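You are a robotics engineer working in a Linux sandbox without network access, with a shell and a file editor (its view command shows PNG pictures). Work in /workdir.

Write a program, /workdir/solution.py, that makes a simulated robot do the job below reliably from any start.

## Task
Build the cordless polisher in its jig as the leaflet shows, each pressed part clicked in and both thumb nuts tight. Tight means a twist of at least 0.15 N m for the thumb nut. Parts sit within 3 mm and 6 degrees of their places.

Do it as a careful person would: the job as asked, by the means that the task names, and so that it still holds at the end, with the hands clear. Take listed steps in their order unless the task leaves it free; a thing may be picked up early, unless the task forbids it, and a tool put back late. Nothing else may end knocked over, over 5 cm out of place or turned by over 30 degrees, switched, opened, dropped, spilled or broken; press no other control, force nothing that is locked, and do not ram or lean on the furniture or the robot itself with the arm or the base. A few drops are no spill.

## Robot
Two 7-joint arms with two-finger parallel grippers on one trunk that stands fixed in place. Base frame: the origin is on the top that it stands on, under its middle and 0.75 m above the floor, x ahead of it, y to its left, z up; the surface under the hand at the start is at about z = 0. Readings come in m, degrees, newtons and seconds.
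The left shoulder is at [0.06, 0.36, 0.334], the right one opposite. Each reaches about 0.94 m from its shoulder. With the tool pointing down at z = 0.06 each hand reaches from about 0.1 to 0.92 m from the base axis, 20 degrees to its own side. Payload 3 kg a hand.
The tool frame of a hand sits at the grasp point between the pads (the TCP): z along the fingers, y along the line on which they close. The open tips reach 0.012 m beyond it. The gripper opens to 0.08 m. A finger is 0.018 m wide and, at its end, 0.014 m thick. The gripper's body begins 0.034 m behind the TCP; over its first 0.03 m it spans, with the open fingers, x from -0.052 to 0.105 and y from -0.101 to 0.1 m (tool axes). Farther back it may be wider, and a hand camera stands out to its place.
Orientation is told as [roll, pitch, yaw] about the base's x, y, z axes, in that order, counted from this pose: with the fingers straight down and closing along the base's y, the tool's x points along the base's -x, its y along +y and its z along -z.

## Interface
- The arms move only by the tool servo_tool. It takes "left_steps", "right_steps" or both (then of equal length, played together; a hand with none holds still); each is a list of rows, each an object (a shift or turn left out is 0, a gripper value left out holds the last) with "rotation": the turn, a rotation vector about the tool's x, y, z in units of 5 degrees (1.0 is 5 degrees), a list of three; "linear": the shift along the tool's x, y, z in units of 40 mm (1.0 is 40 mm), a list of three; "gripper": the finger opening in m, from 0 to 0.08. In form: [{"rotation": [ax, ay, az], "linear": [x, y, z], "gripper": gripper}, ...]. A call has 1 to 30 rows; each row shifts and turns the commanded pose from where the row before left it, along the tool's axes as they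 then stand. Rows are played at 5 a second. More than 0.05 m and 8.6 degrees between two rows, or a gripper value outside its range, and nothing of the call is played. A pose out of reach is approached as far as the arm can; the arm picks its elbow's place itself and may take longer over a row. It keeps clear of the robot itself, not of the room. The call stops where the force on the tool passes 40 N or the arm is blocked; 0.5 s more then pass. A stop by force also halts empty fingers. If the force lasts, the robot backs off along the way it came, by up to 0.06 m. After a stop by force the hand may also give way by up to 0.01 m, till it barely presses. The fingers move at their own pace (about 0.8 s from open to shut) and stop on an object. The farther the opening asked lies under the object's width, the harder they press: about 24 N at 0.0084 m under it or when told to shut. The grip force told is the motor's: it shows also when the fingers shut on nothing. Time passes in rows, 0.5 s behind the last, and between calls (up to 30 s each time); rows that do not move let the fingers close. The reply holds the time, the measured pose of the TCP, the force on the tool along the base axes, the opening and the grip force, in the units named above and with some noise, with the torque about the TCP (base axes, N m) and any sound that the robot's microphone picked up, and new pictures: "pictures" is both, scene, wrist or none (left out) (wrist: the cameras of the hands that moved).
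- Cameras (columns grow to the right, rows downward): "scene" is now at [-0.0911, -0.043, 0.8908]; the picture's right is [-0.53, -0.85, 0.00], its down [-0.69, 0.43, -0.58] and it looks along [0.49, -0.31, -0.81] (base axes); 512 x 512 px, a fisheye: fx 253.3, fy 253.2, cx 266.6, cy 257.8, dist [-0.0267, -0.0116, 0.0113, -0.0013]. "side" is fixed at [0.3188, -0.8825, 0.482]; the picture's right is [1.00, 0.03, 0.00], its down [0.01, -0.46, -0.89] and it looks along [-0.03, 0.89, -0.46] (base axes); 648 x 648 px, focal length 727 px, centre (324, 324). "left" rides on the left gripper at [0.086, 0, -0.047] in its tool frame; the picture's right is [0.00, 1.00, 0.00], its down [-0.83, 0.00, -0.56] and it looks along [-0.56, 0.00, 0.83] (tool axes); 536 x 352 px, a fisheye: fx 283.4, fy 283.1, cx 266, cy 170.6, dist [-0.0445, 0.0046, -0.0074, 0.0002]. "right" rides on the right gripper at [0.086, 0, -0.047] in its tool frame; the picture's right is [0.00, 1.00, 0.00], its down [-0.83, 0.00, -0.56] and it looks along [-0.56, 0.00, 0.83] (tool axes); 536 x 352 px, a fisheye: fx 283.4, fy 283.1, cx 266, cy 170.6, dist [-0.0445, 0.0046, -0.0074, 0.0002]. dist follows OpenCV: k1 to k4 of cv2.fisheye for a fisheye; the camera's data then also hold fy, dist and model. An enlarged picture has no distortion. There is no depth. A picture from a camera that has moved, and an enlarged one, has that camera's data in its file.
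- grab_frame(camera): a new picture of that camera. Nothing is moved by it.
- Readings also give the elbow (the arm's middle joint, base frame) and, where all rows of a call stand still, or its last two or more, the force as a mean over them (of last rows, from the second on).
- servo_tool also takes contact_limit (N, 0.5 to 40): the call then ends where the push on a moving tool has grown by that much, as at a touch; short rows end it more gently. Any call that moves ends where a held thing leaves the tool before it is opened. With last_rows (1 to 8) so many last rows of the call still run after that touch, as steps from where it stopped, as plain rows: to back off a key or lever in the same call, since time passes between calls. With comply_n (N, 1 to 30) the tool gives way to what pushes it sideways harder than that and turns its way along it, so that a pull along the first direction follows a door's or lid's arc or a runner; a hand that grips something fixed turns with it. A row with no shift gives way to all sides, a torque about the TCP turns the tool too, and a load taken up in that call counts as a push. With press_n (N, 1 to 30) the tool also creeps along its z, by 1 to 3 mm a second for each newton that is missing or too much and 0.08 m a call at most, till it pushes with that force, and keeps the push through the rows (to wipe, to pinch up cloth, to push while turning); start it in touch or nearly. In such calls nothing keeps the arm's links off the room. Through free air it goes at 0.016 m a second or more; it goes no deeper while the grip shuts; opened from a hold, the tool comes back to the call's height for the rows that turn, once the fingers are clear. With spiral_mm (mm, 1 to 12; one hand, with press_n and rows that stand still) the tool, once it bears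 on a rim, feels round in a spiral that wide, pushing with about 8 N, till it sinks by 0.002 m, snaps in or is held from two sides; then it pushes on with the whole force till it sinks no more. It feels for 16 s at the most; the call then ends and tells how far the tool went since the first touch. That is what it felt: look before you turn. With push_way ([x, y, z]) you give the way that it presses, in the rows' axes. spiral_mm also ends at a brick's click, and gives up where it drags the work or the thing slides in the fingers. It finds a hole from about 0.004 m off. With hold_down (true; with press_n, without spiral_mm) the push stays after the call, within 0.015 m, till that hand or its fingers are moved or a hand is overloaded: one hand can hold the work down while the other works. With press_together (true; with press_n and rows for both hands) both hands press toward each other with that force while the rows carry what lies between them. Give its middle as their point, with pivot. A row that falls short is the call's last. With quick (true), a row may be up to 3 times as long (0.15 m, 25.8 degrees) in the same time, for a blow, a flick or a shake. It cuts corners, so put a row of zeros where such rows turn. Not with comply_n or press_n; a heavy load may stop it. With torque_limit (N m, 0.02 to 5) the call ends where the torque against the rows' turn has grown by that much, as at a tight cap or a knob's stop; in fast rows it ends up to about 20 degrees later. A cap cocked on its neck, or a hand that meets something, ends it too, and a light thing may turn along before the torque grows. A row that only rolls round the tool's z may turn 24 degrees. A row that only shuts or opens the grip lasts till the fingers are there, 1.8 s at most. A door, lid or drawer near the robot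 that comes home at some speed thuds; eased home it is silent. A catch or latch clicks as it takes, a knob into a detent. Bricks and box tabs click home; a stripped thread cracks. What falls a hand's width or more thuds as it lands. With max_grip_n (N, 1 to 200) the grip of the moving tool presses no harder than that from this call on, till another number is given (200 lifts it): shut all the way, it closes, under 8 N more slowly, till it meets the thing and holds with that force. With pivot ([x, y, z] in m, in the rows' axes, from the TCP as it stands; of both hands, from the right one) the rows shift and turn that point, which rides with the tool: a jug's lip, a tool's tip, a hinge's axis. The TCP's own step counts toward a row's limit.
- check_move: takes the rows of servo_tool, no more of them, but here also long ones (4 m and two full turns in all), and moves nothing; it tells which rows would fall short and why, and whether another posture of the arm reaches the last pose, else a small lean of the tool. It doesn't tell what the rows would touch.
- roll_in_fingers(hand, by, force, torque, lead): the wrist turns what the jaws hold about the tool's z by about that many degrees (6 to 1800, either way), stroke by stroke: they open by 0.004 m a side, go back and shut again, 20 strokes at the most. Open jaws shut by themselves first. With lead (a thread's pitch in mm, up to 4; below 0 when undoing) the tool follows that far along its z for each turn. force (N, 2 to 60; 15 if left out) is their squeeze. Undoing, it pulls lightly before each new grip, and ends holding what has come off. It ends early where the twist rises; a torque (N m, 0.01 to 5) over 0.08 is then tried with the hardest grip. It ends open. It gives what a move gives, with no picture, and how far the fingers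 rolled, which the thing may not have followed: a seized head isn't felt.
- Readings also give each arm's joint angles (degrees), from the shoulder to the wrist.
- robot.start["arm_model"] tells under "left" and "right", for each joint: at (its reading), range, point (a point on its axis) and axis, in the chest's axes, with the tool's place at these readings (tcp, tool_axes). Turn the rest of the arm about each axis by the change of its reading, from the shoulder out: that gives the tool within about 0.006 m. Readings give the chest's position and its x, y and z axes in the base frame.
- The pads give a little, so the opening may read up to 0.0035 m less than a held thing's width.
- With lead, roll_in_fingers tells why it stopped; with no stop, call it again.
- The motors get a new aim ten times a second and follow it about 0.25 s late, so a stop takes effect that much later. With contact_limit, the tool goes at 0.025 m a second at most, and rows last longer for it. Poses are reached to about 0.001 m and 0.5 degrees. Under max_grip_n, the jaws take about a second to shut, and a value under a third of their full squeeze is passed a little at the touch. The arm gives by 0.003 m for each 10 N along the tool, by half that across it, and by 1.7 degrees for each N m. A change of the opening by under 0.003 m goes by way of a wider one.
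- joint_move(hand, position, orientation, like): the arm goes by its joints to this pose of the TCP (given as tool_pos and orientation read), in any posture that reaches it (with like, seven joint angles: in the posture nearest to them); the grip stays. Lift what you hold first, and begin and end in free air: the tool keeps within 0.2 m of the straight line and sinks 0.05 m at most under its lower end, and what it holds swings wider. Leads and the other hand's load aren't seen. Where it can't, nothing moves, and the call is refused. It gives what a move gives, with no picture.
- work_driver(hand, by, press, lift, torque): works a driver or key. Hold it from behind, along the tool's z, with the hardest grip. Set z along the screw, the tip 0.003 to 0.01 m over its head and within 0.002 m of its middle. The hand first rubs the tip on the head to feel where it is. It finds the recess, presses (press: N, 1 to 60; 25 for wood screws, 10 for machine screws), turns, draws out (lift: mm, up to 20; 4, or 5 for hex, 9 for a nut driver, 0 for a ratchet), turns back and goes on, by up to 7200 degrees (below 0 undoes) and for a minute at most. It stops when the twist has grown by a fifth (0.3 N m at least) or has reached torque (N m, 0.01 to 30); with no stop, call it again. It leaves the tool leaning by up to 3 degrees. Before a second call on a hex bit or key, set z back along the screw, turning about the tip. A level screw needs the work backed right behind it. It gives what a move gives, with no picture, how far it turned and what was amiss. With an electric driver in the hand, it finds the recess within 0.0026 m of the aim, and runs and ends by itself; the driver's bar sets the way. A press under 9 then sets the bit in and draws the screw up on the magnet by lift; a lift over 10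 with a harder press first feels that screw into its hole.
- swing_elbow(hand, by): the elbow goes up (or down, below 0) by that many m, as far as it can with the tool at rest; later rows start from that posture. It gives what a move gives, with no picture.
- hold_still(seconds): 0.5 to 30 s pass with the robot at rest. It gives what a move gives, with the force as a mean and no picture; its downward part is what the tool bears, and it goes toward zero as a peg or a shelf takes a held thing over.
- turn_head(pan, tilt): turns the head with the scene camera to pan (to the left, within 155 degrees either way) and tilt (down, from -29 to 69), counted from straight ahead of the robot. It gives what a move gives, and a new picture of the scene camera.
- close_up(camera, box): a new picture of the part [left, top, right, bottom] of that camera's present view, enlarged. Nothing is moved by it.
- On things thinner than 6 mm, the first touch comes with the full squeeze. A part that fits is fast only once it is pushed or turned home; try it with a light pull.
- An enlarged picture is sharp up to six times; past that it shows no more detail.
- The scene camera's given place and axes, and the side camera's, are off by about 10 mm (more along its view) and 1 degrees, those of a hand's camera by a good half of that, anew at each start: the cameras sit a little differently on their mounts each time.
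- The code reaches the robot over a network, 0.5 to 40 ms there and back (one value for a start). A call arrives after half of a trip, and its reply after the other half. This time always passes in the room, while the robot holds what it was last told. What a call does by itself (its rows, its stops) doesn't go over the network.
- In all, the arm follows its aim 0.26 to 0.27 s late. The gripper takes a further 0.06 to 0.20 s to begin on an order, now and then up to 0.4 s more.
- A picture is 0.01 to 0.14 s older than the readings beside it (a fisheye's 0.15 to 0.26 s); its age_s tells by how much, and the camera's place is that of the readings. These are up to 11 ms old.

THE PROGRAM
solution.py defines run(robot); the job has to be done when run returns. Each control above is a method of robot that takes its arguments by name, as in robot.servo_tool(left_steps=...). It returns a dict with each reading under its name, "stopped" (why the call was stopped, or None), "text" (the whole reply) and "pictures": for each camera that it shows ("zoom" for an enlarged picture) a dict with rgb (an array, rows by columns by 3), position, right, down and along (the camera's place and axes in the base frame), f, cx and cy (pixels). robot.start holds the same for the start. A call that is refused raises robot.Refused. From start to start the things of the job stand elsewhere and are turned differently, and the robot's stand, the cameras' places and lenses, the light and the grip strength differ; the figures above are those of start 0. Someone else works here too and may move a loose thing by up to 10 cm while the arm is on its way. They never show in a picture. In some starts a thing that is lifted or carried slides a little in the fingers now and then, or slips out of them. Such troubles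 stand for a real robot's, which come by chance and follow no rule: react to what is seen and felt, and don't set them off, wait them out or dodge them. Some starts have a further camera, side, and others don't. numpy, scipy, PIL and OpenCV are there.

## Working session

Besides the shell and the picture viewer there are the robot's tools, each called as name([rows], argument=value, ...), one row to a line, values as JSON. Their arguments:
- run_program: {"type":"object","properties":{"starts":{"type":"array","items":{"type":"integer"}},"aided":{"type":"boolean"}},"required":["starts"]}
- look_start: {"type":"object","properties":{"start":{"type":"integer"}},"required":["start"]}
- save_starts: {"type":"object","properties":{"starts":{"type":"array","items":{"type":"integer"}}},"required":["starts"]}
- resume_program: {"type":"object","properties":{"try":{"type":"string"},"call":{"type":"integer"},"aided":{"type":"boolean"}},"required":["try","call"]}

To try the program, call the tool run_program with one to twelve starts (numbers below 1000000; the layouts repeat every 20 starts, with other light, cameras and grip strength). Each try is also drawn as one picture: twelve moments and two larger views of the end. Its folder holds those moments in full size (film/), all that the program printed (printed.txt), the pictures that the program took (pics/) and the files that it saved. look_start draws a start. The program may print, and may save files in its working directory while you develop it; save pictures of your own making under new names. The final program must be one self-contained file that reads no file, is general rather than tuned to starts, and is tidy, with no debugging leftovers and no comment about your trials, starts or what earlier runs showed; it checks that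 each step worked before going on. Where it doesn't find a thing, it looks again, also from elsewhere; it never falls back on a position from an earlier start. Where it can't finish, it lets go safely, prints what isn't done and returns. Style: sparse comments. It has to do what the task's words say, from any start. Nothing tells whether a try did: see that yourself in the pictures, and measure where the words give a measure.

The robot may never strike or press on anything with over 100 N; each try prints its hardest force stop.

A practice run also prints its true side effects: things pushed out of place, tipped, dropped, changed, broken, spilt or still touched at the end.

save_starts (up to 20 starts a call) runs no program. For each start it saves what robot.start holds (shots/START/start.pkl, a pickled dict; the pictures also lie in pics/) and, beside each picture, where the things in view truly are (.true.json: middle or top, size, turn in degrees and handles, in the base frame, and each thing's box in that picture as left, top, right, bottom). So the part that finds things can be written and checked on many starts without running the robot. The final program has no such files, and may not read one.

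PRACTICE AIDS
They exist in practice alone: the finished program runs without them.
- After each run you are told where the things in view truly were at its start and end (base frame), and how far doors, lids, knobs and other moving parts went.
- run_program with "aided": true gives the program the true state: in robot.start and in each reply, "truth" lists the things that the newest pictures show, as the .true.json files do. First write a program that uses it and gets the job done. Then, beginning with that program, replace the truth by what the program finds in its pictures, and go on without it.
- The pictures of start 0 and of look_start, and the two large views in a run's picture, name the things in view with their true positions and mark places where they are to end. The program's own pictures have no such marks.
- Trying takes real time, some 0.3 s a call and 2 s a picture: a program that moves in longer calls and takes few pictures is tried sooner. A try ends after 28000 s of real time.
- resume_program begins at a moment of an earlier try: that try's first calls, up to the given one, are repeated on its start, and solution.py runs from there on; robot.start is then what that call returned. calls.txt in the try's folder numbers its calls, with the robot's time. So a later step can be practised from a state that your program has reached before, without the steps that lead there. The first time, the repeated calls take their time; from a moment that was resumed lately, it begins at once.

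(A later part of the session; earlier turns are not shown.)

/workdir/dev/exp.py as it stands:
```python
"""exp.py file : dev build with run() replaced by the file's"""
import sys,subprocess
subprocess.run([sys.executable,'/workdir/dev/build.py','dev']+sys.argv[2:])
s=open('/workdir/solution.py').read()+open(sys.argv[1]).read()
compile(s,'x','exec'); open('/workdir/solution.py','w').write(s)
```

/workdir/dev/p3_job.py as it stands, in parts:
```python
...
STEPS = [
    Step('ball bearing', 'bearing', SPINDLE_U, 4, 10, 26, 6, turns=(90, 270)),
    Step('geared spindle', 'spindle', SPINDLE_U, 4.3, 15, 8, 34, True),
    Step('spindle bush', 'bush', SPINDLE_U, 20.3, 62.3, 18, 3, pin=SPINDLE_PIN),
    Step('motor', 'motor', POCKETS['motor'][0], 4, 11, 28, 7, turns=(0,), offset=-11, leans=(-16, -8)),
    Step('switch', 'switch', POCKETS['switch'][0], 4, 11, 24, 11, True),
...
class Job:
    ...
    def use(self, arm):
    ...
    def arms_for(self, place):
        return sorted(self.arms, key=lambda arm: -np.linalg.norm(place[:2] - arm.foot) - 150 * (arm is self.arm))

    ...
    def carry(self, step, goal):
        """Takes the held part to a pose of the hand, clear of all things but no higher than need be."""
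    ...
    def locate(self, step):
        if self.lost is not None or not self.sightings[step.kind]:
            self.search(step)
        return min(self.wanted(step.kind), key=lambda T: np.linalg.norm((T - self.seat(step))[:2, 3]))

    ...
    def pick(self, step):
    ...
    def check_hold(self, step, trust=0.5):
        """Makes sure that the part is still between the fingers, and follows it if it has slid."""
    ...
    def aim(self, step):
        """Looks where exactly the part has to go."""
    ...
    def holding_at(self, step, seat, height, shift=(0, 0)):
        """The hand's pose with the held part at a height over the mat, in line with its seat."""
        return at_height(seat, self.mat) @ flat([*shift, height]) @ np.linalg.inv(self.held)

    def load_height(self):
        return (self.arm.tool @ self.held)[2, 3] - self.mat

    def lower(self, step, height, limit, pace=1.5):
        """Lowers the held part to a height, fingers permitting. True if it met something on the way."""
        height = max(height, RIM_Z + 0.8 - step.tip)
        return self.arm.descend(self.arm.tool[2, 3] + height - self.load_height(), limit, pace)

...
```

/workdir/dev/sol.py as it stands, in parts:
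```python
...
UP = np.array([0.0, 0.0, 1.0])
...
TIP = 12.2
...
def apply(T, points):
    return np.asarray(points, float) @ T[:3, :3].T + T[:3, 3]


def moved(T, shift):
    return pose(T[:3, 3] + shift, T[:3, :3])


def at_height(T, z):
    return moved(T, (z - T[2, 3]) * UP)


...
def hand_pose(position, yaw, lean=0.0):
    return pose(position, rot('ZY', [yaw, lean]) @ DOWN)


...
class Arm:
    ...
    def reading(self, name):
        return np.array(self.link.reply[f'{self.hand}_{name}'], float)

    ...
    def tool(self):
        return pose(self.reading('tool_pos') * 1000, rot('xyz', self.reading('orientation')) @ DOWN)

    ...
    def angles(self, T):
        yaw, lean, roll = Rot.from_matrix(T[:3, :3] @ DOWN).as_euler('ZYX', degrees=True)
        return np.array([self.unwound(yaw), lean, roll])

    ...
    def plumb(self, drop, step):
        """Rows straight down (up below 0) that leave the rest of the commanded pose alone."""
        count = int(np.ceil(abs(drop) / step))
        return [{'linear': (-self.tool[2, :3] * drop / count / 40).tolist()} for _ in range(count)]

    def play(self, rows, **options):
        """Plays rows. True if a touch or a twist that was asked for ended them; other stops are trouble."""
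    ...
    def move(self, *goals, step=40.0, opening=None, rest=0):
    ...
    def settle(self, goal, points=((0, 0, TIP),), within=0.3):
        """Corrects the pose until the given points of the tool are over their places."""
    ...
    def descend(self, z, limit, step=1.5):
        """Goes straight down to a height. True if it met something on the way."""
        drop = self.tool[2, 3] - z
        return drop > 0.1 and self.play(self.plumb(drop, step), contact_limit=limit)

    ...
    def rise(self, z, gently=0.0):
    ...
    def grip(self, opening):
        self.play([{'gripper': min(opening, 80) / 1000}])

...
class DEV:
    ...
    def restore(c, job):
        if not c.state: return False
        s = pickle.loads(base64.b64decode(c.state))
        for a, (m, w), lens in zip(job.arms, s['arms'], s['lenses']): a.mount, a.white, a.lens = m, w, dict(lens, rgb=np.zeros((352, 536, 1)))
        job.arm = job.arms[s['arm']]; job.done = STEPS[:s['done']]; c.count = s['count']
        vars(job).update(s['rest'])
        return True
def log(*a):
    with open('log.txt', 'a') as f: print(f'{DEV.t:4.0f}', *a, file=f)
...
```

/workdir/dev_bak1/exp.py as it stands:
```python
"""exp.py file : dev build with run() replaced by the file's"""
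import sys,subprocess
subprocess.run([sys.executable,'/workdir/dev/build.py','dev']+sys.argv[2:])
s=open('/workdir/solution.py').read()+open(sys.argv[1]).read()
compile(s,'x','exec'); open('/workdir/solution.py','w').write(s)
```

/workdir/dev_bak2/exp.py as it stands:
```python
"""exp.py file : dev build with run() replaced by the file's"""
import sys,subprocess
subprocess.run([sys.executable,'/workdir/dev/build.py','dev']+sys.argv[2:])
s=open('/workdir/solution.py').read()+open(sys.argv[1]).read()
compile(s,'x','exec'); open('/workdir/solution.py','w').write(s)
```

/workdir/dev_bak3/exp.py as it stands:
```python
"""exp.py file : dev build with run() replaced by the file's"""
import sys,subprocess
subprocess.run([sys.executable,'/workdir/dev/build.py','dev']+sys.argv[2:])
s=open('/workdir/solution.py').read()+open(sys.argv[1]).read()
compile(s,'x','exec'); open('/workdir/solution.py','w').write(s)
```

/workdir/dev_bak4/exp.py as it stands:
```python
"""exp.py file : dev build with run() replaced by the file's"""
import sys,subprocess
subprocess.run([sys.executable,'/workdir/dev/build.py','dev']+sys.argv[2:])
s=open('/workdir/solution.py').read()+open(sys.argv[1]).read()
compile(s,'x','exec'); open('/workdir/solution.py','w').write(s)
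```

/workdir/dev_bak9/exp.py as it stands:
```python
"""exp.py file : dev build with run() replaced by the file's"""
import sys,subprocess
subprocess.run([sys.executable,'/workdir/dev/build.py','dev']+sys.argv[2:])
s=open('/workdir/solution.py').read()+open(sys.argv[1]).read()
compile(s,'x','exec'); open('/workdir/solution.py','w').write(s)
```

```bash
cd /workdir; grep -n "SHAPES\b" dev/p1_vision.py | head; sed -n '/^SHAPES/,/^[A-Z_]*PIN/p' dev/p1_vision.py | cut -c1-240; grep -n "_PIN\|^POCKETS\|^RIM_Z\|LID_Z" dev/p1_vision.py | cut -c1-240; grep -h "\*\*\*" runs/039_start*/log.txt | sed 's/.*\*\*\*//; s/call.*//' | sort | uniq -c
```

```text
197:SHAPES = {
227:TUMBLED_MOTOR = Shape(SHAPES['motor'].solids, [MOTOR_FLAT], face=fill(5, 3, 14.4, 28), colour='brass', period=360,
521:                guesses.append((np.clip(1.3 - off / 4, 0, 1).sum() + view.share(apply(T, SHAPES['lid'].face), 'black'), T))
527:    shape = SHAPES[kind]
545:    shape = SHAPES[kind]
558:    shape, found = SHAPES[kind], []
594:    shape = TUMBLED_MOTOR if kind == 'motor' else SHAPES[kind]
SHAPES = {
    'bearing': Shape([lathe((13, 0), (13, 11.1))], [circle(r, 11.1) for r in (11, 8.7, 6.85)],
                     [circle(r, 11) for r in (13, 11, 8.8, 6.9)], band(7.5, 12.5, 11), 'grey', reversible=True),
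    'spindle': Shape([rod(4, 15.9, 58, 2.45, 1.3), GEAR, lathe((5.5, 0), (6.5, 1), (6.5, 11))], [circle(2.45, 58)],
                     [circle(12.6, 16), circle(3.8, 57.5)], band(6, 11, 16), 'brass', gear=GEAR),
    'bush': Shape([lathe((9, 0), (9, 11.8))], [circle(4.35, 11.8), circle(9, 11.8)], [circle(9, 12), circle(4.4, 12)],
                  band(5.3, 8.2, 12), 'white', reversible=True),
    'motor': Shape([can(13.9, -21.7, 21.6), can(13.75, -21.7, -15.5), PINION], [MOTOR_FLAT],
                   [MOTOR_FLAT, outline(6.2, 19, 0.1, 21.8, -18.6)],
                   fill(2.5, 13, 21.8, -18.8), 'black', 360, reversible=True, gear=PINION),
    'switch': Shape([block(15.9, 23.8, 19.9, 1, 0.85), rod(2.8, 20, 43, 2.1, 0.7)], [],
                    [outline(16, 24, 0.8, 19.7), outline(16, 24, 0.8, 0.5), circle(2.7, 42.5)], fill(13, 21, 20), 'black', 180),
    'speed': Shape([block(17.9, 35.8, 22, 1.1, 1), rod(2.8, 22, 43, 2.1, 0.7)], [], [outline(18, 36, 0.8, 21.7)],
                   fill(15, 33, 22), 'green', 180),
    'battery': Shape([block(67.6, 37.7, 19.8, 2.9, 2.1)], [], [outline(67.2, 37.2, 2.5, 19.2)],
                     fill(64, 34, 20, step=4), 'blue', 180, reversible=True),
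    'lid': Shape([block(274, 56, 24, 12.7, 0.5)], [circle(r, 24, u) for u, r in HOLES], [],
                 fill(250, 44, 24, step=10), 'black', 360),
    'nut': Shape([rod(9.75, 0, 12.1, 9.25, 0.5)], [circle(3.3, 12.1)], [circle(9.5, 12), circle(3.2, 12)],
                 band(4.2, 8.5, 12), 'brass', reversible=True),
    'button': Shape([rod(8.4, 0.3, 12.4, 6.8, 1.5)], [circle(6.8, 12.4), circle(3.2, 0), circle(8.4, 0)],
                    [circle(8.2, 11)], band(1.5, 6.2, 12), 'red'),
    'wheel': Shape([rod(8, 0.2, 11, 7.05, 2.1)], [circle(3.2, 0)], [circle(7.5, 10.5)], band(1.5, 6, 11), 'yellow'),
    'ring': Shape([lathe((16, 0), (16, 12))], [circle(4.3, 12), circle(16, 12)], [circle(16, 12), circle(4.3, 12)],
                  band(6, 14.5, 12), 'grey', reversible=True),
    'plate': Shape([lathe((24.9, 15.1), (24.9, 21.2)), rod(3.9, 21, 27, 2.9, 1), lathe((11, 0), (11, 15))],
                   [circle(4.3, 0)], [circle(25, 21)], band(8, 23, 21), 'blue'),
    'pad': Shape([lathe((25.5, 0), (25.5, 8), (27.9, 18.5), (25.1, 22.3))],
                 [circle(25.1, 22.3), circle(4.3, 0), circle(25.5, 0)], [circle(27.5, 19)], band(5, 24, 22), 'yellow'),
}
TUMBLED_MOTOR = Shape(SHAPES['motor'].solids, [MOTOR_FLAT], face=fill(5, 3, 14.4, 28), colour='brass', period=360,
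                      reversible=True)
HUES = {'red': (0, 14), 'orange': (21, 10), 'brass': (43, 15), 'yellow': (50, 12), 'green': (125, 35),
        'blue': (220, 25)}


def likeness(rgb, colour):
    """How well colours (1 = the mat) match a named colour, from 0 to 1."""
    hue, saturation, value = np.moveaxis(cv2.cvtColor(rgb.astype(np.float32), cv2.COLOR_RGB2HSV), -1, 0)
    if colour in HUES:
        middle, spread = HUES[colour]
        glare = np.clip((value - 1.25) / 0.15, 0, 1) * (saturation < 0.3)
        tinted = np.clip((saturation - 0.12) / 0.25, 0, 1) * np.clip(2 - abs(wrap(hue - middle)) / spread * 1.3, 0, 1)
        return np.maximum(tinted, 0.45 * glare * (colour == 'brass'))
    plain = np.clip((0.42 - saturation * np.minimum(1, value / 0.4)) / 0.2, 0, 1)
    if colour == 'black':
        return plain * np.clip((0.85 - value) / 0.3, 0, 1)
    return plain * np.clip((value - 0.6) / 0.4, 0, 1) if colour == 'white' else plain


# ---------------------------------------------------------------- pictures

def sample(image, uv):
    uv = np.clip(uv, -5, 5000).astype(np.float32)
    return cv2.remap(image, uv[..., 0], uv[..., 1], cv2.INTER_LINEAR, borderMode=cv2.BORDER_REPLICATE)


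def to_pixels(lens, d):
    x, y, z = d[..., 0], d[..., 1], d[..., 2]
    if lens.get('model') == 'fisheye':
        r = np.hypot(x, y) + 1e-9
        t = np.arctan2(r, z)
        scale = t * (1 + sum(k * t ** (2 * i + 2) for i, k in enumerate(lens['dist']))) / r
    else:
        scale = 1 / np.maximum(z, 1.0)
    return np.stack([lens['cx'] + lens['f'] * scale * x, lens['cy'] + lens.get('fy', lens['f']) * scale * y], -1)


class View:
    """A picture with its camera. `mount` corrects the camera's place and axes, `white` is the mat's colour."""

    def __init__(self, picture, tcp=None, mount=np.zeros(6), white=None):
        self.lens = picture
        axes = Rot.from_matrix(np.stack([picture[k] for k in ('right', 'down', 'along')], 1)).as_matrix()
        self.tool = None if tcp is None else pose(tcp, axes @ CAMERA_AXES.T)
        self.given = pose(np.array(picture['position']) * 1000 if tcp is None else apply(self.tool, CAMERA_AT), axes)
        self.remount(mount)
        self.white = white
        self.image = cv2.GaussianBlur(np.sqrt(picture['rgb'].astype(np.float32) / 255), (0, 0), 1.0)
        self.noise = float(np.median(np.linalg.norm(np.diff(self.image, axis=1), axis=2)))

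    def remount(self, mount):
        self.camera = nudged(self.given, mount, self.given[:3, :3])

    def project(self, points):
        return to_pixels(self.lens, (points - self.camera[:3, 3]) @ self.camera[:3, :3])

    def holds(self, uv, margin=2):
        return ((uv > margin) & (uv < np.array(self.image.shape[1::-1]) - 1 - margin)).all(-1)

    def scale(self, point):
        return self.lens['f'] / max((point - self.camera[:3, 3]) @ self.camera[:3, 2], 20)

    def colours(self, points):
        uv = self.project(points)
        uv = uv[self.holds(uv)]
        return sample(self.image, uv[None])[0] ** 2 if len(uv) else np.zeros((0, 3))

    def share(self, points, colour):
        rgb = self.colours(points)
        return float(likeness(rgb[None] / self.white, colour).mean()) if len(rgb) else 0.0

    def plan(self, corner, size, z, density):
        """The picture laid flat on the plane at height z, and where it has data."""
        x, y = np.meshgrid(corner[0] + np.arange(size) / density, corner[1] + np.arange(size) / density)
        uv = self.project(np.stack([x, y, np.full_like(x, z)], -1))
        blur = 0.4 * self.scale(np.r_[corner + size / density / 2, z]) / density
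        image = cv2.GaussianBlur(self.image, (0, 0), min(blur, 4)) if blur > 1 else self.image
        return sample(image, uv), self.holds(uv).astype(np.float32)


# ---------------------------------------------------------------- fitting shapes to edges

class Match:
    """For each edge point of a shape, the nearest picture edge across it."""

    def __init__(self, view, shape, T, reach):
        edges = shape.edges(view, T)
        self.view, self.scale = view, view.scale(T[:3, 3] + 10 * T[:3, 2])
        reach = max(reach * self.scale, 2.0)
        uv = view.project(apply(T, edges[:, :3]))
        inside = view.holds(uv, reach + 2)
        self.seen = inside.mean()
        self.points, uv = edges[inside, :3], uv[inside]
        along = view.project(apply(T, self.points + 0.1 * edges[inside, 3:])) - uv
        along /= np.linalg.norm(along, axis=1, keepdims=True) + 1e-12
        self.normal = along[:, ::-1] * [1, -1]
        self.target, self.weight = uv, np.zeros(len(uv))
        if not len(uv):
            return
        s = np.arange(-np.ceil(reach) - 1, np.ceil(reach) + 1.01, 0.5)
        line = uv[:, None] + s[None, :, None] * self.normal[:, None]
        strip = sum(sample(view.image, line + k * along[:, None]) for k in (-2, 0, 2)) / 3
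        slope, s = strip[:, 2:] - strip[:, :-2], s[1:-1]
        slope = np.linalg.norm(slope, axis=2) if shape.tint is None else slope @ shape.tint
        a, b, c = slope[:, :-2], slope[:, 1:-1], slope[:, 2:]
        merit = ((b >= a) & (b > c)) * np.sqrt(np.maximum(b, 0)) * np.exp(-0.5 * (s[1:-1] / (0.6 * reach)) ** 2)
        best = np.arange(len(uv)), merit.argmax(1)
        a, b, c = a[best], b[best], c[best]
        shift = s[1:-1][best[1]] + 0.25 * (a - c) / np.minimum(a - 2 * b + c, -1e-9)
        self.weight = (merit[best] > 0) * np.clip(b / (2 * view.noise + 0.003) - 0.7, 0, 1)
        self.target = uv + np.where(self.weight > 0, shift, 0)[:, None] * self.normal

    def errors(self, T):
        """Distances from the edges, in units of what a good fit may leave."""
        off = ((self.view.project(apply(T, self.points)) - self.target) * self.normal).sum(1)
        return off / np.hypot(0.5, 0.12 * self.scale)

    def fit(self):
        return self.weight.sum() / max(len(self.weight), 1) * self.seen

    def support(self, T):
        return self.weight * np.clip(2.5 - abs(self.errors(T)), 0, 1)


def solve(errors, weights, x, spread, soft):
    """A few robust Gauss-Newton steps; `spread` is how far each parameter is expected to lie from zero."""
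    free = np.flatnonzero(spread)
    prior = np.diag(1.0 / np.asarray(spread, float)[free] ** 2)
    x = x.copy()
    for _ in range(3):
        e = errors(x)
        J = np.stack([(errors(x + 0.01 * np.eye(len(x))[i]) - e) / 0.01 for i in free], 1)
        w = weights / (1 + (e / soft) ** 2)
        x[free] -= np.linalg.solve(J.T @ (J * w[:, None]) + prior, J.T @ (w * e) + prior @ x[free])
    return x


def fit(views, shape, T, spread, reaches=(2.5, 1.8, 1.2, 0.8, 0.5, 0.5), axes=np.eye(3)):
    """Moves a shape onto the edges in the views. Gives its pose and the share of its edges that were found."""
    x = np.zeros(6)
    for reach in reaches:
        matches = [Match(view, shape, nudged(T, x, axes), reach) for view in views]
        if max(m.seen for m in matches) < 0.15:
            return T, 0.0
        x = solve(lambda x: np.concatenate([m.errors(nudged(T, x, axes)) for m in matches]),
                  np.concatenate([m.weight for m in matches]), x, spread, 1 + 2 * (reach - 0.5))
    T = nudged(T, x, axes)
    return T, float(np.concatenate([m.support(T) for m in matches]).mean())


def calibrate(views, poses, z=None):
    """Finds a hand camera's mount together with the housing, from the housing's pose in each single view."""
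    T = flat(np.mean([p[:3, 3] for p in poses], 0), heading(poses[0]))
    T[2, 3] = T[2, 3] if z is None else z
    x, spread = np.zeros(12), [6, 6, 6, 0.8, 0.8, 0.8, 50, 50, 8 * (z is None), 0, 0, 20]
    for view in views:
        view.remount(x[:6])
    for reach in (0.8, 1.5, 1.0, 0.7, 0.5, 0.5):
        matches = [Match(view, HOUSING, p, reach) for view, p in zip(views, poses)]

        def errors(x):
            for view in views:
                view.remount(x[:6])
            return np.concatenate([m.errors(nudged(T, x[6:])) for m in matches])
        for soft in (1000, 5, 1) if not x.any() else (1,):
            x = solve(errors, np.concatenate([m.weight for m in matches]), x, spread, soft)
        errors(x)
        poses = [nudged(T, x[6:])] * len(views)
    return x[:6], poses[0], [float(m.support(poses[0]).mean()) for m in matches]


# ---------------------------------------------------------------- searching

def stamp(offsets, values, half):
    kernel = np.zeros((2 * half + 1, 2 * half + 1), np.float32)
    i, j = np.round(offsets).astype(int).T + half
    np.add.at(kernel, (j, i), values)
    return kernel


def peaks(score, count, apart):
    tops = score == cv2.dilate(score, np.ones((apart, apart), np.uint8))
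    j, i = np.nonzero(tops & (score > 0))
    order = np.argsort(-score[j, i])[:count]
    return zip(j[order], i[order])


def edge_field(image, valid=1.0):
    """Each pixel's edge direction, doubled so that either contrast counts the same."""
    gx, gy = (cv2.Sobel(image, -1, *d, scale=0.125) for d in ((1, 0), (0, 1)))
    gain = valid / ((gx * gx + gy * gy).sum(2) + 0.02 ** 2)
    return (gy * gy - gx * gx).sum(2) * gain, -2 * (gx * gy).sum(2) * gain


def gather(field, offsets, values):
    """For each pixel, the weighted sum of a field at the given offsets from it."""
    kernel = stamp(offsets, values, int(abs(offsets).max()) + 1)
    return cv2.filter2D(field, -1, kernel, borderType=cv2.BORDER_CONSTANT)


def gather_edges(field, offsets, directions):
    twice = 2 * np.arctan2(directions[:, 1], directions[:, 0])
    return (gather(field[0], offsets, np.cos(twice)) + gather(field[1], offsets, np.sin(twice))) / len(offsets)


def scan(view, shape, middle, reach, count=4):
    """Likely poses of a part standing within reach of `middle`, at that height, best first."""
    radius = max(np.hypot(*rim[:, :2].T).max() for rim in shape.rims)
    density = 1.5 if reach < 50 or radius < 20 and not shape.period else 0.8
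    size = int(2 * (reach + radius) * density)
    corner = middle[:2] - size / density / 2
    fields = {z: edge_field(*view.plan(corner, size, middle[2] + z, density)) for z in {rim[0, 2] for rim in shape.rims}}
    image, valid = view.plan(corner, size, middle[2] + shape.face[0, 2], density)
    colour = likeness(image ** 2 / view.white, shape.colour) * valid
    best, best_yaw = np.zeros((size, size), np.float32), np.zeros((size, size))
    for yaw in np.arange(0, shape.period, min(10, 120 / radius / density)) if shape.period else [0.0]:
        turn = rot('z', -yaw)[:2, :2] * density
        score = np.mean([gather_edges(fields[rim[0, 2]], rim[:, :2] @ turn, rim[:, 3:5] @ turn) for rim in shape.rims], 0)
        score *= 0.15 + gather(colour, shape.face[:, :2] @ turn, 1 / len(shape.face))
        best_yaw[score > best] = yaw
        best = np.maximum(best, score)
    return [flat(np.r_[corner + np.array([i, j]) / density, middle[2]], best_yaw[j, i])
            for j, i in peaks(best, count, 9)]


def turnings(shape):
    """All the ways in which a part can lie, some 15 to 20 degrees apart."""
    count = 110 if shape.period else 180
    spins = np.arange(0, shape.period, 20) if shape.period else [0]
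    return rot('ZYZ', [(137.5 * i, np.degrees(np.arccos(1 - 2 * i / count)), spin)
                       for i in np.arange(count // (1 + shape.reversible)) + 0.5 for spin in spins])


def outline_scores(view, shape, middle, places):
    """How well each of a part's turnings, as it would look at `middle`, suits the picture round each of the places."""
    centre, origin = shape.height / 2 * UP, view.project(middle)
    size = np.linalg.norm(np.vstack(shape.solids) - centre, axis=1).max()
    density = np.clip(15 / size, 0.6, 1.2)

    def offsets(points):
        return (view.project(points) - origin) * density / view.scale(middle)
    half = int(abs(offsets(places)).max() + 1.5 * size * density)
    uv = origin + np.stack(np.meshgrid(*[np.arange(-half, half + 1)] * 2), -1) * view.scale(middle) / density
    image = sample(cv2.GaussianBlur(view.image, (0, 0), 0.4 * view.scale(middle) / density), uv)
    cos, sin = (cv2.GaussianBlur(f, (0, 0), 0.6).ravel() for f in edge_field(image, view.holds(uv)))
    suit = np.concatenate([cos * np.cos(a) + sin * np.sin(a) for a in np.arange(16) * np.pi / 8]).astype(np.float32)
    colour, stride = likeness(image ** 2 / view.white, shape.colour).ravel(), [1, 2 * half + 1]
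    pixels, order = np.unique((np.rint(offsets(places)).astype(int) + half) @ stride, return_inverse=True)
    scores, heart = [], shape.heart
    for axes in turnings(shape):
        T = pose(middle - axes @ centre, axes)
        edges, face = (points[::len(points) // count + 1] for points, count in ((shape.edges(view, T), 90), (heart, 20)))
        at, ahead, face = (offsets(apply(T, p)) for p in (edges[:, :3], edges[:, :3] + 0.1 * edges[:, 3:], face))
        bins = np.rint(np.arctan2(*(ahead - at).T[::-1]) * 16 / np.pi).astype(int) % 16
        score = suit[(bins * len(cos) + np.rint(at).astype(int) @ stride)[:, None] + pixels].mean(0)
        score *= 0.15 + colour[(np.rint(face).astype(int) @ stride)[:, None] + pixels].mean(0)
        scores.append(np.sqrt(np.maximum(score, 0)).astype(np.float16))
    return np.array(scores), order


def lattice(middle, reach, step):
    sides = [np.arange(-r, r + 0.1, step) for r in reach]
    return middle + np.stack(np.meshgrid(*sides), -1).reshape(-1, 3)


def tumbled_guesses(views, shape, middle, reach):
    """Place by place, the likeliest first: poses in any orientation whose outline and colour show in all the views."""
    places = lattice(middle, (reach, reach, 34), 2)
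    total = sum(scores.max(0)[order].astype(float) for scores, order in
                (outline_scores(view, shape, middle, places) for view in views))
    for _ in range(6):
        spot = places[total.argmax()]
        total[np.linalg.norm(places - spot, axis=1) < 10] = 0
        about = lattice(spot, (6, 6, 6), 1.5)
        joint = sum(scores[:, order].astype(np.float32) for scores, order in
                    (outline_scores(view, shape, spot, about) for view in views))
        best = np.argsort(-joint.max(1))[:10]
        yield [pose(about[joint[n].argmax()] - axes[:, 2] * shape.height / 2, axes)
               for n, axes in zip(best, turnings(shape)[best])]


def lid_guesses(view, middle, reach):
    """Poses of the top shell that put its holes on dark spots."""
    spots = np.array([T[:3, 3] for T in scan(view, HOLE, middle, reach + 130, 14)]).reshape(-1, 3)
    holes = np.array([[u, 0, 0] for u, _ in HOLES])
    guesses = []
    for a, b in permutations(spots, 2):
        for i, j in ((0, 1), (1, 2), (2, 3), (1, 3), (3, 4)):
            span = holes[i, 0] - holes[j, 0]
            if abs(np.linalg.norm(a - b) - span) < 1 + 0.04 * span:
                way = (a - b) / np.linalg.norm(a - b)
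                T = flat((a + b - way * (holes[i, 0] + holes[j, 0])) / 2, np.degrees(np.arctan2(way[1], way[0])))
                off = np.linalg.norm(apply(T, holes)[:, None] - spots, axis=2).min(1)
                guesses.append((np.clip(1.3 - off / 4, 0, 1).sum() + view.share(apply(T, SHAPES['lid'].face), 'black'), T))
    return [T for _, T in sorted(guesses, key=lambda g: -g[0])[:4]]


def appearance(view, kind, T):
    """How well the colours at a pose suit a part."""
    shape = SHAPES[kind]
    suit = min(1.0, view.share(apply(T, shape.face if tilt(T) < 45 else shape.heart), shape.colour) / 0.5)
    if kind == 'motor':
        top = apply(T, fill(30, 12, 22, 4))
        suit *= view.share(top, 'grey') - 0.5 * view.share(top, 'black')
    return suit


def best_of(found):
    return max(found, key=lambda f: f[0])


def flipped(shape, T):
    return T @ pose(shape.height * UP, rot('x', 180))


def find(view, kind, middle, reach, expected=None):
    """Candidates for a part near `middle` as (merit, pose), best first."""
    shape = SHAPES[kind]
    guesses = lid_guesses(view, middle, reach) if kind == 'lid' else scan(view, shape, middle, reach, 4 + int(reach / 40))
    found = []
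    for T in guesses + ([] if expected is None else [expected]):
        if appearance(view, kind, T) > 0.3:
            T, support = fit([view], shape, T, [5, 5, 0, 0, 0, 8 if shape.period else 0])
            seen = Match(view, shape, T, 0.5).seen
            found.append((support * appearance(view, kind, T) * min(1, seen / (0.5 if kind == 'lid' else 0.95)), T))
    return sorted(found, key=lambda f: -f[0])


def find_in_space(views, kind, middles, reach, expected=()):
    """Candidates for a part that may stand at any height and lean, from two views, as (merit, pose)."""
    shape, found = SHAPES[kind], []
    top, turn = shape.face[0, 2] * UP, 8 * bool(shape.period)

    def promising(poses, count):
        rated = [(min(appearance(view, kind, T) * Match(view, shape, T, 1.5).fit() for view in views), T) for T in poses]
        return sorted(rated, key=lambda start: -start[0])[:count]

    def judged(T, lean):
        T, support = fit(views, shape, T, [5, 5, 5, lean, lean, turn])
        return support * min(appearance(view, kind, T) for view in views), T
    starts = promising(expected, 2)
    for view, middle in product(views, middles):
        for T in lid_guesses(view, middle, reach) if kind == 'lid' else scan(view, shape, middle, reach):
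            ray = T[:3, 3] + top - view.camera[:3, 3]
            starts += promising([moved(T, ray * rise / ray[2]) for rise in range(-9, 19, 3)], 1)
    for _, T in sorted(starts, key=lambda start: -start[0])[:10]:
        tries = [judged(T, 0), judged(T, 10)]
        if max(merit for merit, _ in tries + found) < 0.8:
            leans = [rot('ZY', [a, 22]) @ rot('z', -a) for a in range(0, 360, 60)]
            tries += [judged(pose(T[:3, 3] + top - lean @ top, lean @ T[:3, :3]), 10) for lean in leans]
        found.append(max(tries, key=lambda t: t[0] + 0.04 * (tilt(t[1]) < 0.1)))
    if found and kind in ('button', 'wheel', 'pad'):
        found.append(judged(flipped(shape, best_of(found)[1]), 10))
    return found


def at_rest(shape, T, floor):
    """The nearest pose in which a part lies on a level floor."""
    up, core = T[2, :3], shape.solids[0]
    side = up * (abs(up) == abs(up).max() if shape.period or abs(up[2]) > 0.7 else [1, 1, 0])
    axes = T[:3, :3] @ Rot.align_vectors([up], [side / np.linalg.norm(side)])[0].as_matrix()
    return at_height(pose(apply(T, core.mean(0)) - axes @ core.mean(0), axes), floor - (core @ axes[2]).min())


def find_tumbled(views, kind, middle, reach, floor):
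    """Place by place, the best (merit, pose) of a part that may lie anyhow."""
    shape = TUMBLED_MOTOR if kind == 'motor' else SHAPES[kind]
    centre = shape.solids[0].mean(0)
    quarter_turns = [pose(centre - axes @ centre, axes) for axes in Rot.create_group('O').as_matrix()]

    def judged(T, spread=(5, 5, 5, 15, 15, 15)):
        T, support = fit(views, shape, T, spread, (3, 2.2, 1.6, 1.2, 0.8, 0.5, 0.5))
        if kind == 'motor':  # its bright can shows few edges, and hides either end from some sides
            return 1.4 * support * np.median([view.share(apply(T, shape.heart), 'brass') for view in views]), T
        return (1.15 if kind == 'spindle' else 1) * support * min(appearance(view, kind, T) for view in views), T
    for guesses in tumbled_guesses(views, shape, middle, reach):
        best = best_of(map(judged, guesses))
        if 0.4 < best[0] < 0.9:
            guesses += [best[1] @ turn for turn in quarter_turns]
            rested = best_of(judged(at_rest(shape, T, floor), (5, 5, 0, 0, 0, 15)) for T in guesses)
            best = best_of([best, rested, judged(rested[1])])
        merit, T = best
        yield merit, flipped(shape, T) if shape.reversible and tilt(T) > 90 else T


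def find_held_spindle(view):
    """The spindle's pose in the hand, by its gear's size and its shaft's end. It can slide down and swing far."""
    brass, (cos, sin) = likeness(view.image ** 2 / view.white, 'brass'), edge_field(view.image)
    fingertips = view.project(apply(view.tool, [9, 0, TIP]))[1]
    holds = np.array([pose([0, 0, 6], rot('y', pitch)) @ pose([0, 0, length], DOWN)
                      for length, pitch in product(range(34, 63), range(-42, 43, 2))])

    def pixels(points):
        return view.project(apply(view.tool, points @ holds[:, :3, :3].transpose(0, 2, 1) + holds[:, None, :3, 3]))
    score = 0
    for radius, teeth, weight in ((12, 0, 0.5), (13.2, 5, 0.5), (14, 5, -0.5), (15, 5, -1)):
        ring = trace(circle(radius, 16), count=32)[:, :3]
        uv = pixels(ring - np.outer(np.clip(0.5 - ring[:, 0] / 4, 0, 1), teeth * UP))
        shown = uv[..., 1] < fingertips - 2
        score += weight * (sample(brass, uv) * shown).sum(1) / np.maximum(shown.sum(1), 12)
    for rim, weight in ((trace(circle(3.9, 56.7), count=16), 0.6), (trace(circle(2.45, 58), count=16), 0.4)):
        uv, ahead = pixels(rim[:, :3]), pixels(rim[:, :3] + 0.1 * rim[:, 3:])
        twice = 2 * np.arctan2(*(ahead - uv).T[::-1]).T
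        score += weight * (sample(cos, uv) * np.cos(twice) + sample(sin, uv) * np.sin(twice)).mean(1)
    return holds[score.argmax()], score.max()


def find_housing(view, guess, reach=35, density=1.2):
    """The housing's pose in one view of a hand camera, trying both ends, and how well it fits."""
    size, half = int(2 * (145 + reach) * density), int(145 * density)
    corner = guess[:2, 3] - size / density / 2
    lines, tries = HOUSING.lines, []
    for dz in (-12, -6, 0, 6, 12):
        image, valid = view.plan(corner, size, guess[2, 3] + 12 + dz, density)
        gx, gy = (np.tanh(cv2.Sobel((image @ HOUSING.tint).astype(np.float32), -1, *d) * 4) * valid
                  for d in ((1, 0), (0, 1)))
        for yaw in heading(guess) + np.r_[-4.5:4.6:1.5, 175.5:184.6:1.5]:
            turn = rot('z', -yaw)[:2, :2]
            tx, ty = (lines[:, 3:5] @ turn).T
            score = sum(cv2.matchTemplate(g, stamp(lines[:, :2] @ turn * density, v, half), cv2.TM_CCORR)
                        for g, v in ((gx, -ty), (gy, tx)))
            _, top, _, at = cv2.minMaxLoc(score)
            tries.append((top, flat(np.r_[corner + (np.array(at) + half) / density, guess[2, 3] + dz], yaw)))
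    fits = [fit([view], HOUSING, T, [5, 5, 8, 1, 1, 3], (1.8, 1.5, 1.2, 0.8, 0.5))
            for _, T in sorted(tries, key=lambda t: -t[0])[:3]]
    return max(fits, key=lambda f: f[1])


def spot_housing(view):
    """The rough pose of the long orange shell in a head picture, or None."""
    corner, density = np.array([0.0, -500.0]), 0.5
    image, valid = view.plan(corner, 500, 17, density)
    rgb = image ** 2
    mask = (likeness(rgb / np.median(rgb, axis=(0, 1)) * np.median(rgb), 'orange') * valid > 0.75).astype(np.uint8)
    mask = cv2.morphologyEx(mask, cv2.MORPH_CLOSE, np.ones((3, 3), np.uint8))
    found = []
    for contour in cv2.findContours(mask, cv2.RETR_EXTERNAL, cv2.CHAIN_APPROX_SIMPLE)[0]:
        middle, sides, angle = cv2.minAreaRect(contour)
        misfit = abs(max(sides) / density - 278) / 40 + abs(min(sides) / density - 62) / 25
        if misfit < 1.3 and cv2.contourArea(contour) > 0.65 * sides[0] * sides[1]:
            found.append((misfit, flat(np.r_[corner + np.array(middle) / density, 5], angle + 90 * (sides[0] < sides[1]))))
    return min(found, key=lambda f: f[0])[1] if found else None
158:POCKETS = {'motor': (63, 44, 28), 'speed': (0, 18, 36), 'switch': (-27, 16, 24), 'battery': (-78, 68, 38)}
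161:RIM_Z, FLOOR_Z, LID_Z, STUD_Z = 13.0, 4.0, 37.0, 47.1
190:SPINDLE_PIN = pin_shape(4, 50, 62.3, 2.45, 1.3)
191:STUD_PIN = pin_shape(3, 38, STUD_Z, 1.95, 2)
192:STEM_PIN = pin_shape(2.8, 38, 47, 2.1, 0.7)
193:PLATE_PIN = Shape([lathe((24.9, 65), (24.9, 71.2)), rod(3.9, 71, 77, 2.9, 1)])
     34  heard: pop 
      1  heard: pop, snap 
     60  heard: snap 
      4  heard: snap, pop 
```

```bash
cd /workdir; cat > /tmp/xc.py <<'EOF'

def things():
    th = DEV.things
    while isinstance(th, dict): th = th.get('things') or next(iter(th.values()), None)
    return th or []
def zs(job, names=('switch', 'button')):
    job.link('grab_frame', camera='scene')
    return {t['name'][-7:]: (np.array(t['centre']) * 1000).round(1).tolist() + [t.get('tilt')] for t in things() if any(n in t['name'] for n in names)}
def creep(job, total, d=0.5, until=None, label=''):
    arm = job.arm; out = []
    for i in range(int(abs(total) / d)):
        job.link.events.clear()
        arm.play(arm.plumb(np.sign(total) * d, 1) + [{}] * 4)
        out.append(f"{arm.tool[2, 3] - job.mat:.1f}{arm.reading('force')}{sorted(job.link.events) or ''}")
        if until and until in job.link.events or abs(arm.reading('force')[2]) > 12: break
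    log('CREEP', label, '\n      ' + '\n      '.join(out))
def start(robot):
    job = Job(robot); DEV.restore(job); return job
def over(job, step, seat, h=4):
    above = job.holding_at(step, seat, step.entry + h); arm = job.arm
    arm.rise(above[2, 3]); arm.move(above, step=10); arm.settle(above, apply(job.held, [[0, 0, 0]]))
EOF
cat /tmp/xc.py > /tmp/x4.py; cat >> /tmp/x4.py <<'EOF'
def run(robot):
    job = start(robot); step = STEPS[10]
    T = job.locate(step); job.use(job.arms_for(T[:3, 3])[0]); arm = job.arm
    seat = job.aim(step); job.pick(step)
    job.carry(step, job.holding_at(step, seat, step.entry + 13)); job.check_hold(step)
    over(job, step, seat, 2)
    log('load', job.load_height(), arm.tool[2, 3] - job.mat, zs(job))
    creep(job, 12, label='down'); log(zs(job))
    creep(job, -4, 1, label='up'); log(zs(job))
    creep(job, 6, 0.5, label='down again'); log(zs(job))
    creep(job, -9, 1.5, label='up'); log(zs(job))
    job.lower(step, step.seat - 4, 12); log('pushed', job.load_height(), arm.reading('force'), zs(job))
    arm.play([{}] * 15, press_n=28); log('pressed', job.load_height(), arm.reading('force'), zs(job))
    creep(job, -18, 1.5, 'pop', label='off'); log(zs(job))
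EOF
python dev/exp.py /tmp/x4.py runs/039_start74 10; sed -n 394,398p runs/039_start74/calls.txt | cut -c1-150
```

```text
resume at call 395
394 590.5 s servo_tool
395 590.8 s close_up
396 592.4 s servo_tool
397 592.7 s close_up
398 593.0 s check_move
```

resume_program(try="039_start74", call=395, aided=true)

```text
start 74: the program ran to its end; ended at 688 s after 75 calls; force stops 0; side effects: polisher button is still touched; picture: runs/040_start74/film.png
truly, at the start (base frame, m): ball bearing middle [0.307, 0.155, 0.012], turned -90.0 degrees; spindle bush middle [0.227, 0.215, 0.012], turned -90.0 degrees; motor middle [0.227, 0.285, 0.017], turned -90.0 degrees; battery pack middle [0.302, 0.355, 0.016], turned -90.0 degrees; top shell middle [0.316, -0.327, 0.018], turned -90.0 degrees; balance ring middle [0.227, 0.355, 0.012], turned -90.0 degrees; geared spindle middle [0.232, 0.155, 0.035], turned -90.0 degrees; speed control middle [0.307, 0.215, 0.028], turned -90.0 degrees; switch middle [0.307, 0.27, 0.028], turned -90.0 degrees; thumb nut middle [0.227, -0.21, 0.012], turned -90.0 degrees; thumb nut middle [0.227, -0.265, 0.012], turned -90.0 degrees; speed wheel middle [0.209, 0.06, 0.012], turned -90.0 degrees; power button middle [0.209, -0.12, 0.012], turned -90.0 degrees; backing plate middle [0.23, -0.345, 0.02], turned -90.0 degrees; polishing pad middle [0.23, -0.43, 0.017], turned -90.0 degrees; white helmet right vent slider middle [0.702, -0.182, 0.246], slid to -0.0 (shut 0.0, open 0.009)
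truly, at the end (base frame, m): ball bearing middle [0.272, 0.08, 0.015], turned 46.0 degrees; spindle bush middle [0.272, 0.08, 0.032], turned -153.0 degrees; motor middle [0.272, 0.037, 0.021], turned -90.0 degrees; battery pack middle [0.273, -0.108, 0.02], turned -90.0 degrees; top shell middle [0.273, -0.031, 0.031], turned -90.0 degrees; balance ring middle [0.227, 0.355, 0.012], turned -90.0 degrees; geared spindle middle [0.273, 0.08, 0.039], turned -120.0 degrees; speed control middle [0.273, -0.03, 0.032], turned -90.0 degrees; switch middle [0.273, -0.058, 0.031], turned -90.0 degrees; thumb nut middle [0.272, 0.001, 0.049], turned 52.0 degrees; thumb nut middle [0.272, -0.154, 0.049], turned 39.0 degrees; speed wheel middle [0.209, 0.06, 0.012], turned -90.0 degrees; power button middle [0.273, -0.059, 0.05], turned -15.0 degrees; backing plate middle [0.23, -0.345, 0.02], turned -90.0 degrees; polishing pad middle [0.23, -0.43, 0.017], turned -90.0 degrees; polisher housing middle [0.273, -0.03, 0.029], turned -90.0 degrees
truly, parts that move: white helmet right vent slider slides from 0 (shut) to 9 (open) mm: -0 at the start, -0 to -0 on the way, -0 at the end; red helmet right vent slider slides from 0 (shut) to 9 (open) mm: -0 at the start, -0 to -0 on the way, -0 at the end
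```

```bash
cd /workdir; d=$(ls -d runs/04* | tail -1); echo $d; cat $d/log.txt | cut -c1-200
```

```text
runs/040_start74
 592    pin 0.65 [0.58 0.86] [272.2  -56.48]
 592    plan [-165.    0.] [ 209.01 -119.48   21.3 ] False 31.0 tried 0 room 9.5
 596    inspect [(1.0, '[ 208.68 -119.95    6.1 ] 0.00', 'TRUE-off [ 0.32 -0.05 -0.3 ] yaw -90.0 tilt 0')] [1.   0.36]
 598    settle 1 [-0.41 -0.27  0.1 ]
 600    grip [-0.28 -0.45  0.8 ] gap 15.4 41.8
 600    carry [14, 14, 14, 14, 14, 14, 14, 14, 14, 14, 14, 23, 44, 50, 56, 60, 60, 60] x [208. 192. 272.] 0.98
 606    hold 0.88 [ 0.83  0.09 -1.52] TRUE-off [-0.07 -0.11  0.2 ] yaw -15.0 tilt 0
 609    settle 2 [ 0.03  0.24 -0.46]
 609 load 49.460254522002444 64.69999999999999 {'switch': [272.0, -56.0, 32.0, 0], ' button': [272.0, -57.0, 61.0, 0]}
 640    *** heard: snap, pop call 434
 646 CREEP down 
      64.7[-0.2  0.  -0.2]
      63.5[-0.5  0.3 -0.2]
      62.4[-0.8  0.1 -0.1]
      62.4[ 0.1  1.  -1.1]
      62.4[0.3 0.2 0.3]
      61.5[ 0.6 -0.7  0. ]
      61.4[0.3 0.  0.1]
      60.4[ 0.1 -0.1  0.4]
      60.4[ 0.   0.1 -0.1]
      59.5[ 0.6  0.4 -0.3]
      59.5[-0.9 -0.8 -0.2]
      58.4[-0.1 -0.4 -0.9]
      58.3[-0.2  0.3  0.1]
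      58.3[ 0.  -0.8  0.8]
      57.2[0.4 0.6 0.8]
      57.2[ 0.4 -0.4 -0.5]
      56.6[ 0.2  0.6 -0.7]
      56.1[-0.7  0.3  0.3]
      54.9[-0.7  0.1  1.3]
      53.9[-0.3  1.  -0.7]['pop', 'snap']
      54.1[ 0.1  0.3 -0.8]
      53.4[-0.2  1.5  1.3]
      53.4[ 0.4 -0.2  3.1]
      53.4[-0.5  0.4  2.8]
 646 {'switch': [272.0, -57.0, 31.0, 0], ' button': [272.0, -57.0, 50.0, 0]}
 652 CREEP up 
      53.4[-0.5  1.   3. ]
      54.7[-0.4 -0.4  0.2]
      54.8[-0.9  0.4  0.1]
      56.1[ 0.5  0.1 -0.1]
 652 {'switch': [272.0, -57.0, 34.0, 0], ' button': [272.0, -57.0, 53.0, 0]}
 670 CREEP down again 
      56.1[ 0.3 -0.3  0.1]
      55.1[-1.4 -0.2 -0.3]
      55.1[-1.  -0.1 -0.6]
      54.8[-1.1  1.6  2.4]
      54.8[-1.  -0.7  3.1]
      54.7[-0.3 -0.1  3. ]
      53.3[-0.5 -0.6  3.2]
      53.3[-0.8  0.8  2.5]
      53.3[-0.6  0.1  3.8]
      53.1[-0.3  0.8  5.9]
      53.1[-1.  -0.5  5. ]
      53.1[-1.1  0.6  5.3]
 670 {'switch': [273.0, -57.0, 31.0, 0], ' button': [273.0, -57.0, 50.0, 0]}
 681 CREEP up 
      53.1[-0.5 -0.5  5.5]
      53.4[0.  0.9 0.4]
      54.9[ 0.  -0.1  1.6]
      55.7[-1.1 -0.2 -0.8]
      56.7[-0.5  0.7  0.7]
      58.8[-0.1  0.  -0.4]
 681 {'switch': [273.0, -57.0, 37.0, 0], ' button': [273.0, -57.0, 56.0, 0]}
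 683 pushed 37.960254522002444 [-1.1  1.3  8.4] {'switch': [273.0, -57.0, 31.0, 0], ' button': [273.0, -57.0, 50.0, 0]}
 686 pressed 37.657620606495755 [-2.6  5.  28.5] {'switch': [273.0, -58.0, 31.0, 1], ' button': [273.0, -59.0, 50.0, 1]}
 688 CREEP off 
      52.9[-1.   2.6 23.5]
 688 {'switch': [273.0, -58.0, 31.0, 1], ' button': [273.0, -59.0, 50.0, 1]}
```

```bash
cd /workdir; cat >> /tmp/xc.py <<'EOF'
def heard(job):
    e = sorted(job.link.events); job.link.events.clear(); return e
def fetch(job, step):
    T = job.locate(step); job.use(job.arms_for(T[:3, 3])[0])
    seat = job.aim(step); job.pick(step)
    job.carry(step, job.holding_at(step, seat, step.entry + 13)); job.check_hold(step)
    return seat
def let_fall(job, step, seat, depth, names):
    arm = job.arm
    over(job, step, seat, 3); heard(job)
    met = job.lower(step, step.entry - depth, 4, 1); log('ENTRY %.1f' % (job.load_height() - step.entry), met, arm.reading('force'), heard(job))
    tool = at_height(arm.tool, arm.tool[2, 3] + step.seat - job.load_height()); held = job.held; job.held = None
    arm.grip(step.width + 9); log('OPEN', heard(job), zs(job, names))
    arm.rise(job.mat + step.entry + step.height + TIP + 4, gently=10)
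    return tool, held
def press_top(job, step, seat, limit, opening, height, names):
    arm = job.arm; top = at_height(seat, job.mat + step.seat + height + TIP)[:3, 3]
    goal = hand_pose(top + 12 * UP, arm.angles(arm.tool)[0])
    arm.move(goal, opening=opening, rest=3); arm.settle(goal, within=0.5); heard(job)
    met = arm.descend(top[2] - 6, limit); log('PRESS', limit, met, '%.1f' % (arm.tool[2, 3] - top[2]), arm.reading('force'), heard(job))
    arm.rise(goal[2, 3] + 6, gently=5); log('UP', heard(job), zs(job, names))
def pull_off(job, step, tool, held, names):
    arm = job.arm; above = moved(tool, 22 * UP)
    arm.move(above, opening=step.width + 9, rest=3); arm.settle(above); arm.descend(tool[2, 3], 5, 4)
    arm.grip(0); job.held = held; log('REGRIP', arm.gap, heard(job))
    for i in range(5):
        arm.play(arm.plumb(-(step.entry - step.seat + 9) / 5, 1.5) + [{}] * 2); log('LIFT %.1f' % (job.load_height() - step.seat), arm.reading('force'), heard(job), zs(job, names) if i in (0, 4) else '')
EOF
cat /tmp/xc.py > /tmp/x4.py; cat >> /tmp/x4.py <<'EOF'
def run(robot):
    job = start(robot)
    step, names = STEPS[13], ('spindle', 'plate')
    seat = fetch(job, step)
    tool, held = let_fall(job, step, seat, 2.5, names)
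    press_top(job, step, seat, 8, 12, 21.2, names)
    step, names = STEPS[10], ('switch', 'button')
    job.done.append(STEPS[13])
    seat = fetch(job, step)
    tool, held = let_fall(job, step, seat, 2, names)
    press_top(job, step, seat, 6, 0, step.height, names)
    pull_off(job, step, tool, held, names)
EOF
python dev/exp.py /tmp/x4.py runs/039_start74 10
```

```text
resume at call 395
```

resume_program(try="039_start74", call=395, aided=true)

```text
start 74: the program ran to its end; ended at 668 s after 84 calls; force stops 0; side effects: polisher button is still touched; picture: runs/041_start74/film.png
truly, at the start (base frame, m): ball bearing middle [0.307, 0.155, 0.012], turned -90.0 degrees; spindle bush middle [0.227, 0.215, 0.012], turned -90.0 degrees; motor middle [0.227, 0.285, 0.017], turned -90.0 degrees; battery pack middle [0.302, 0.355, 0.016], turned -90.0 degrees; top shell middle [0.316, -0.327, 0.018], turned -90.0 degrees; balance ring middle [0.227, 0.355, 0.012], turned -90.0 degrees; geared spindle middle [0.232, 0.155, 0.035], turned -90.0 degrees; speed control middle [0.307, 0.215, 0.028], turned -90.0 degrees; switch middle [0.307, 0.27, 0.028], turned -90.0 degrees; thumb nut middle [0.227, -0.21, 0.012], turned -90.0 degrees; thumb nut middle [0.227, -0.265, 0.012], turned -90.0 degrees; speed wheel middle [0.209, 0.06, 0.012], turned -90.0 degrees; power button middle [0.209, -0.12, 0.012], turned -90.0 degrees; backing plate middle [0.23, -0.345, 0.02], turned -90.0 degrees; polishing pad middle [0.23, -0.43, 0.017], turned -90.0 degrees; white helmet right vent slider middle [0.702, -0.182, 0.246], slid to -0.0 (shut 0.0, open 0.009)
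truly, at the end (base frame, m): battery pack middle [0.271, -0.107, 0.029], turned -91.0 degrees; top shell middle [0.273, -0.03, 0.037], turned -90.0 degrees; balance ring middle [0.227, 0.355, 0.012], turned -90.0 degrees; geared spindle middle [0.273, 0.082, 0.04], turned -120.0 degrees; speed control middle [0.272, -0.029, 0.038], turned -90.0 degrees; switch middle [0.271, -0.055, 0.048], turned -90.0 degrees; thumb nut middle [0.272, 0.003, 0.054], turned 52.0 degrees; thumb nut middle [0.271, -0.152, 0.06], turned 38.0 degrees; speed wheel middle [0.209, 0.06, 0.012], turned -90.0 degrees; power button middle [0.272, -0.055, 0.067], turned -15.0 degrees; backing plate middle [0.273, 0.083, 0.071], turned -45.0 degrees; polishing pad middle [0.23, -0.43, 0.017], turned -90.0 degrees; polisher housing middle [0.272, -0.029, 0.036], turned -90.0 degrees; polisher board middle [0.272, -0.03, 0.009], turned -90.0 degrees; paper cup middle [0.414, -0.227, 0.028], turned -90.0 degrees; chin strap ring middle [0.451, 0.095, 0.005], turned -90.0 degrees
truly, parts that move: white helmet right vent slider slides from 0 (shut) to 9 (open) mm: -0 at the start, -0 to -0 on the way, -0 at the end; white helmet visor turns from 0 (shut) to 75 (open) degrees: -0 at the start, -0 to -0 on the way, -0 at the end
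```

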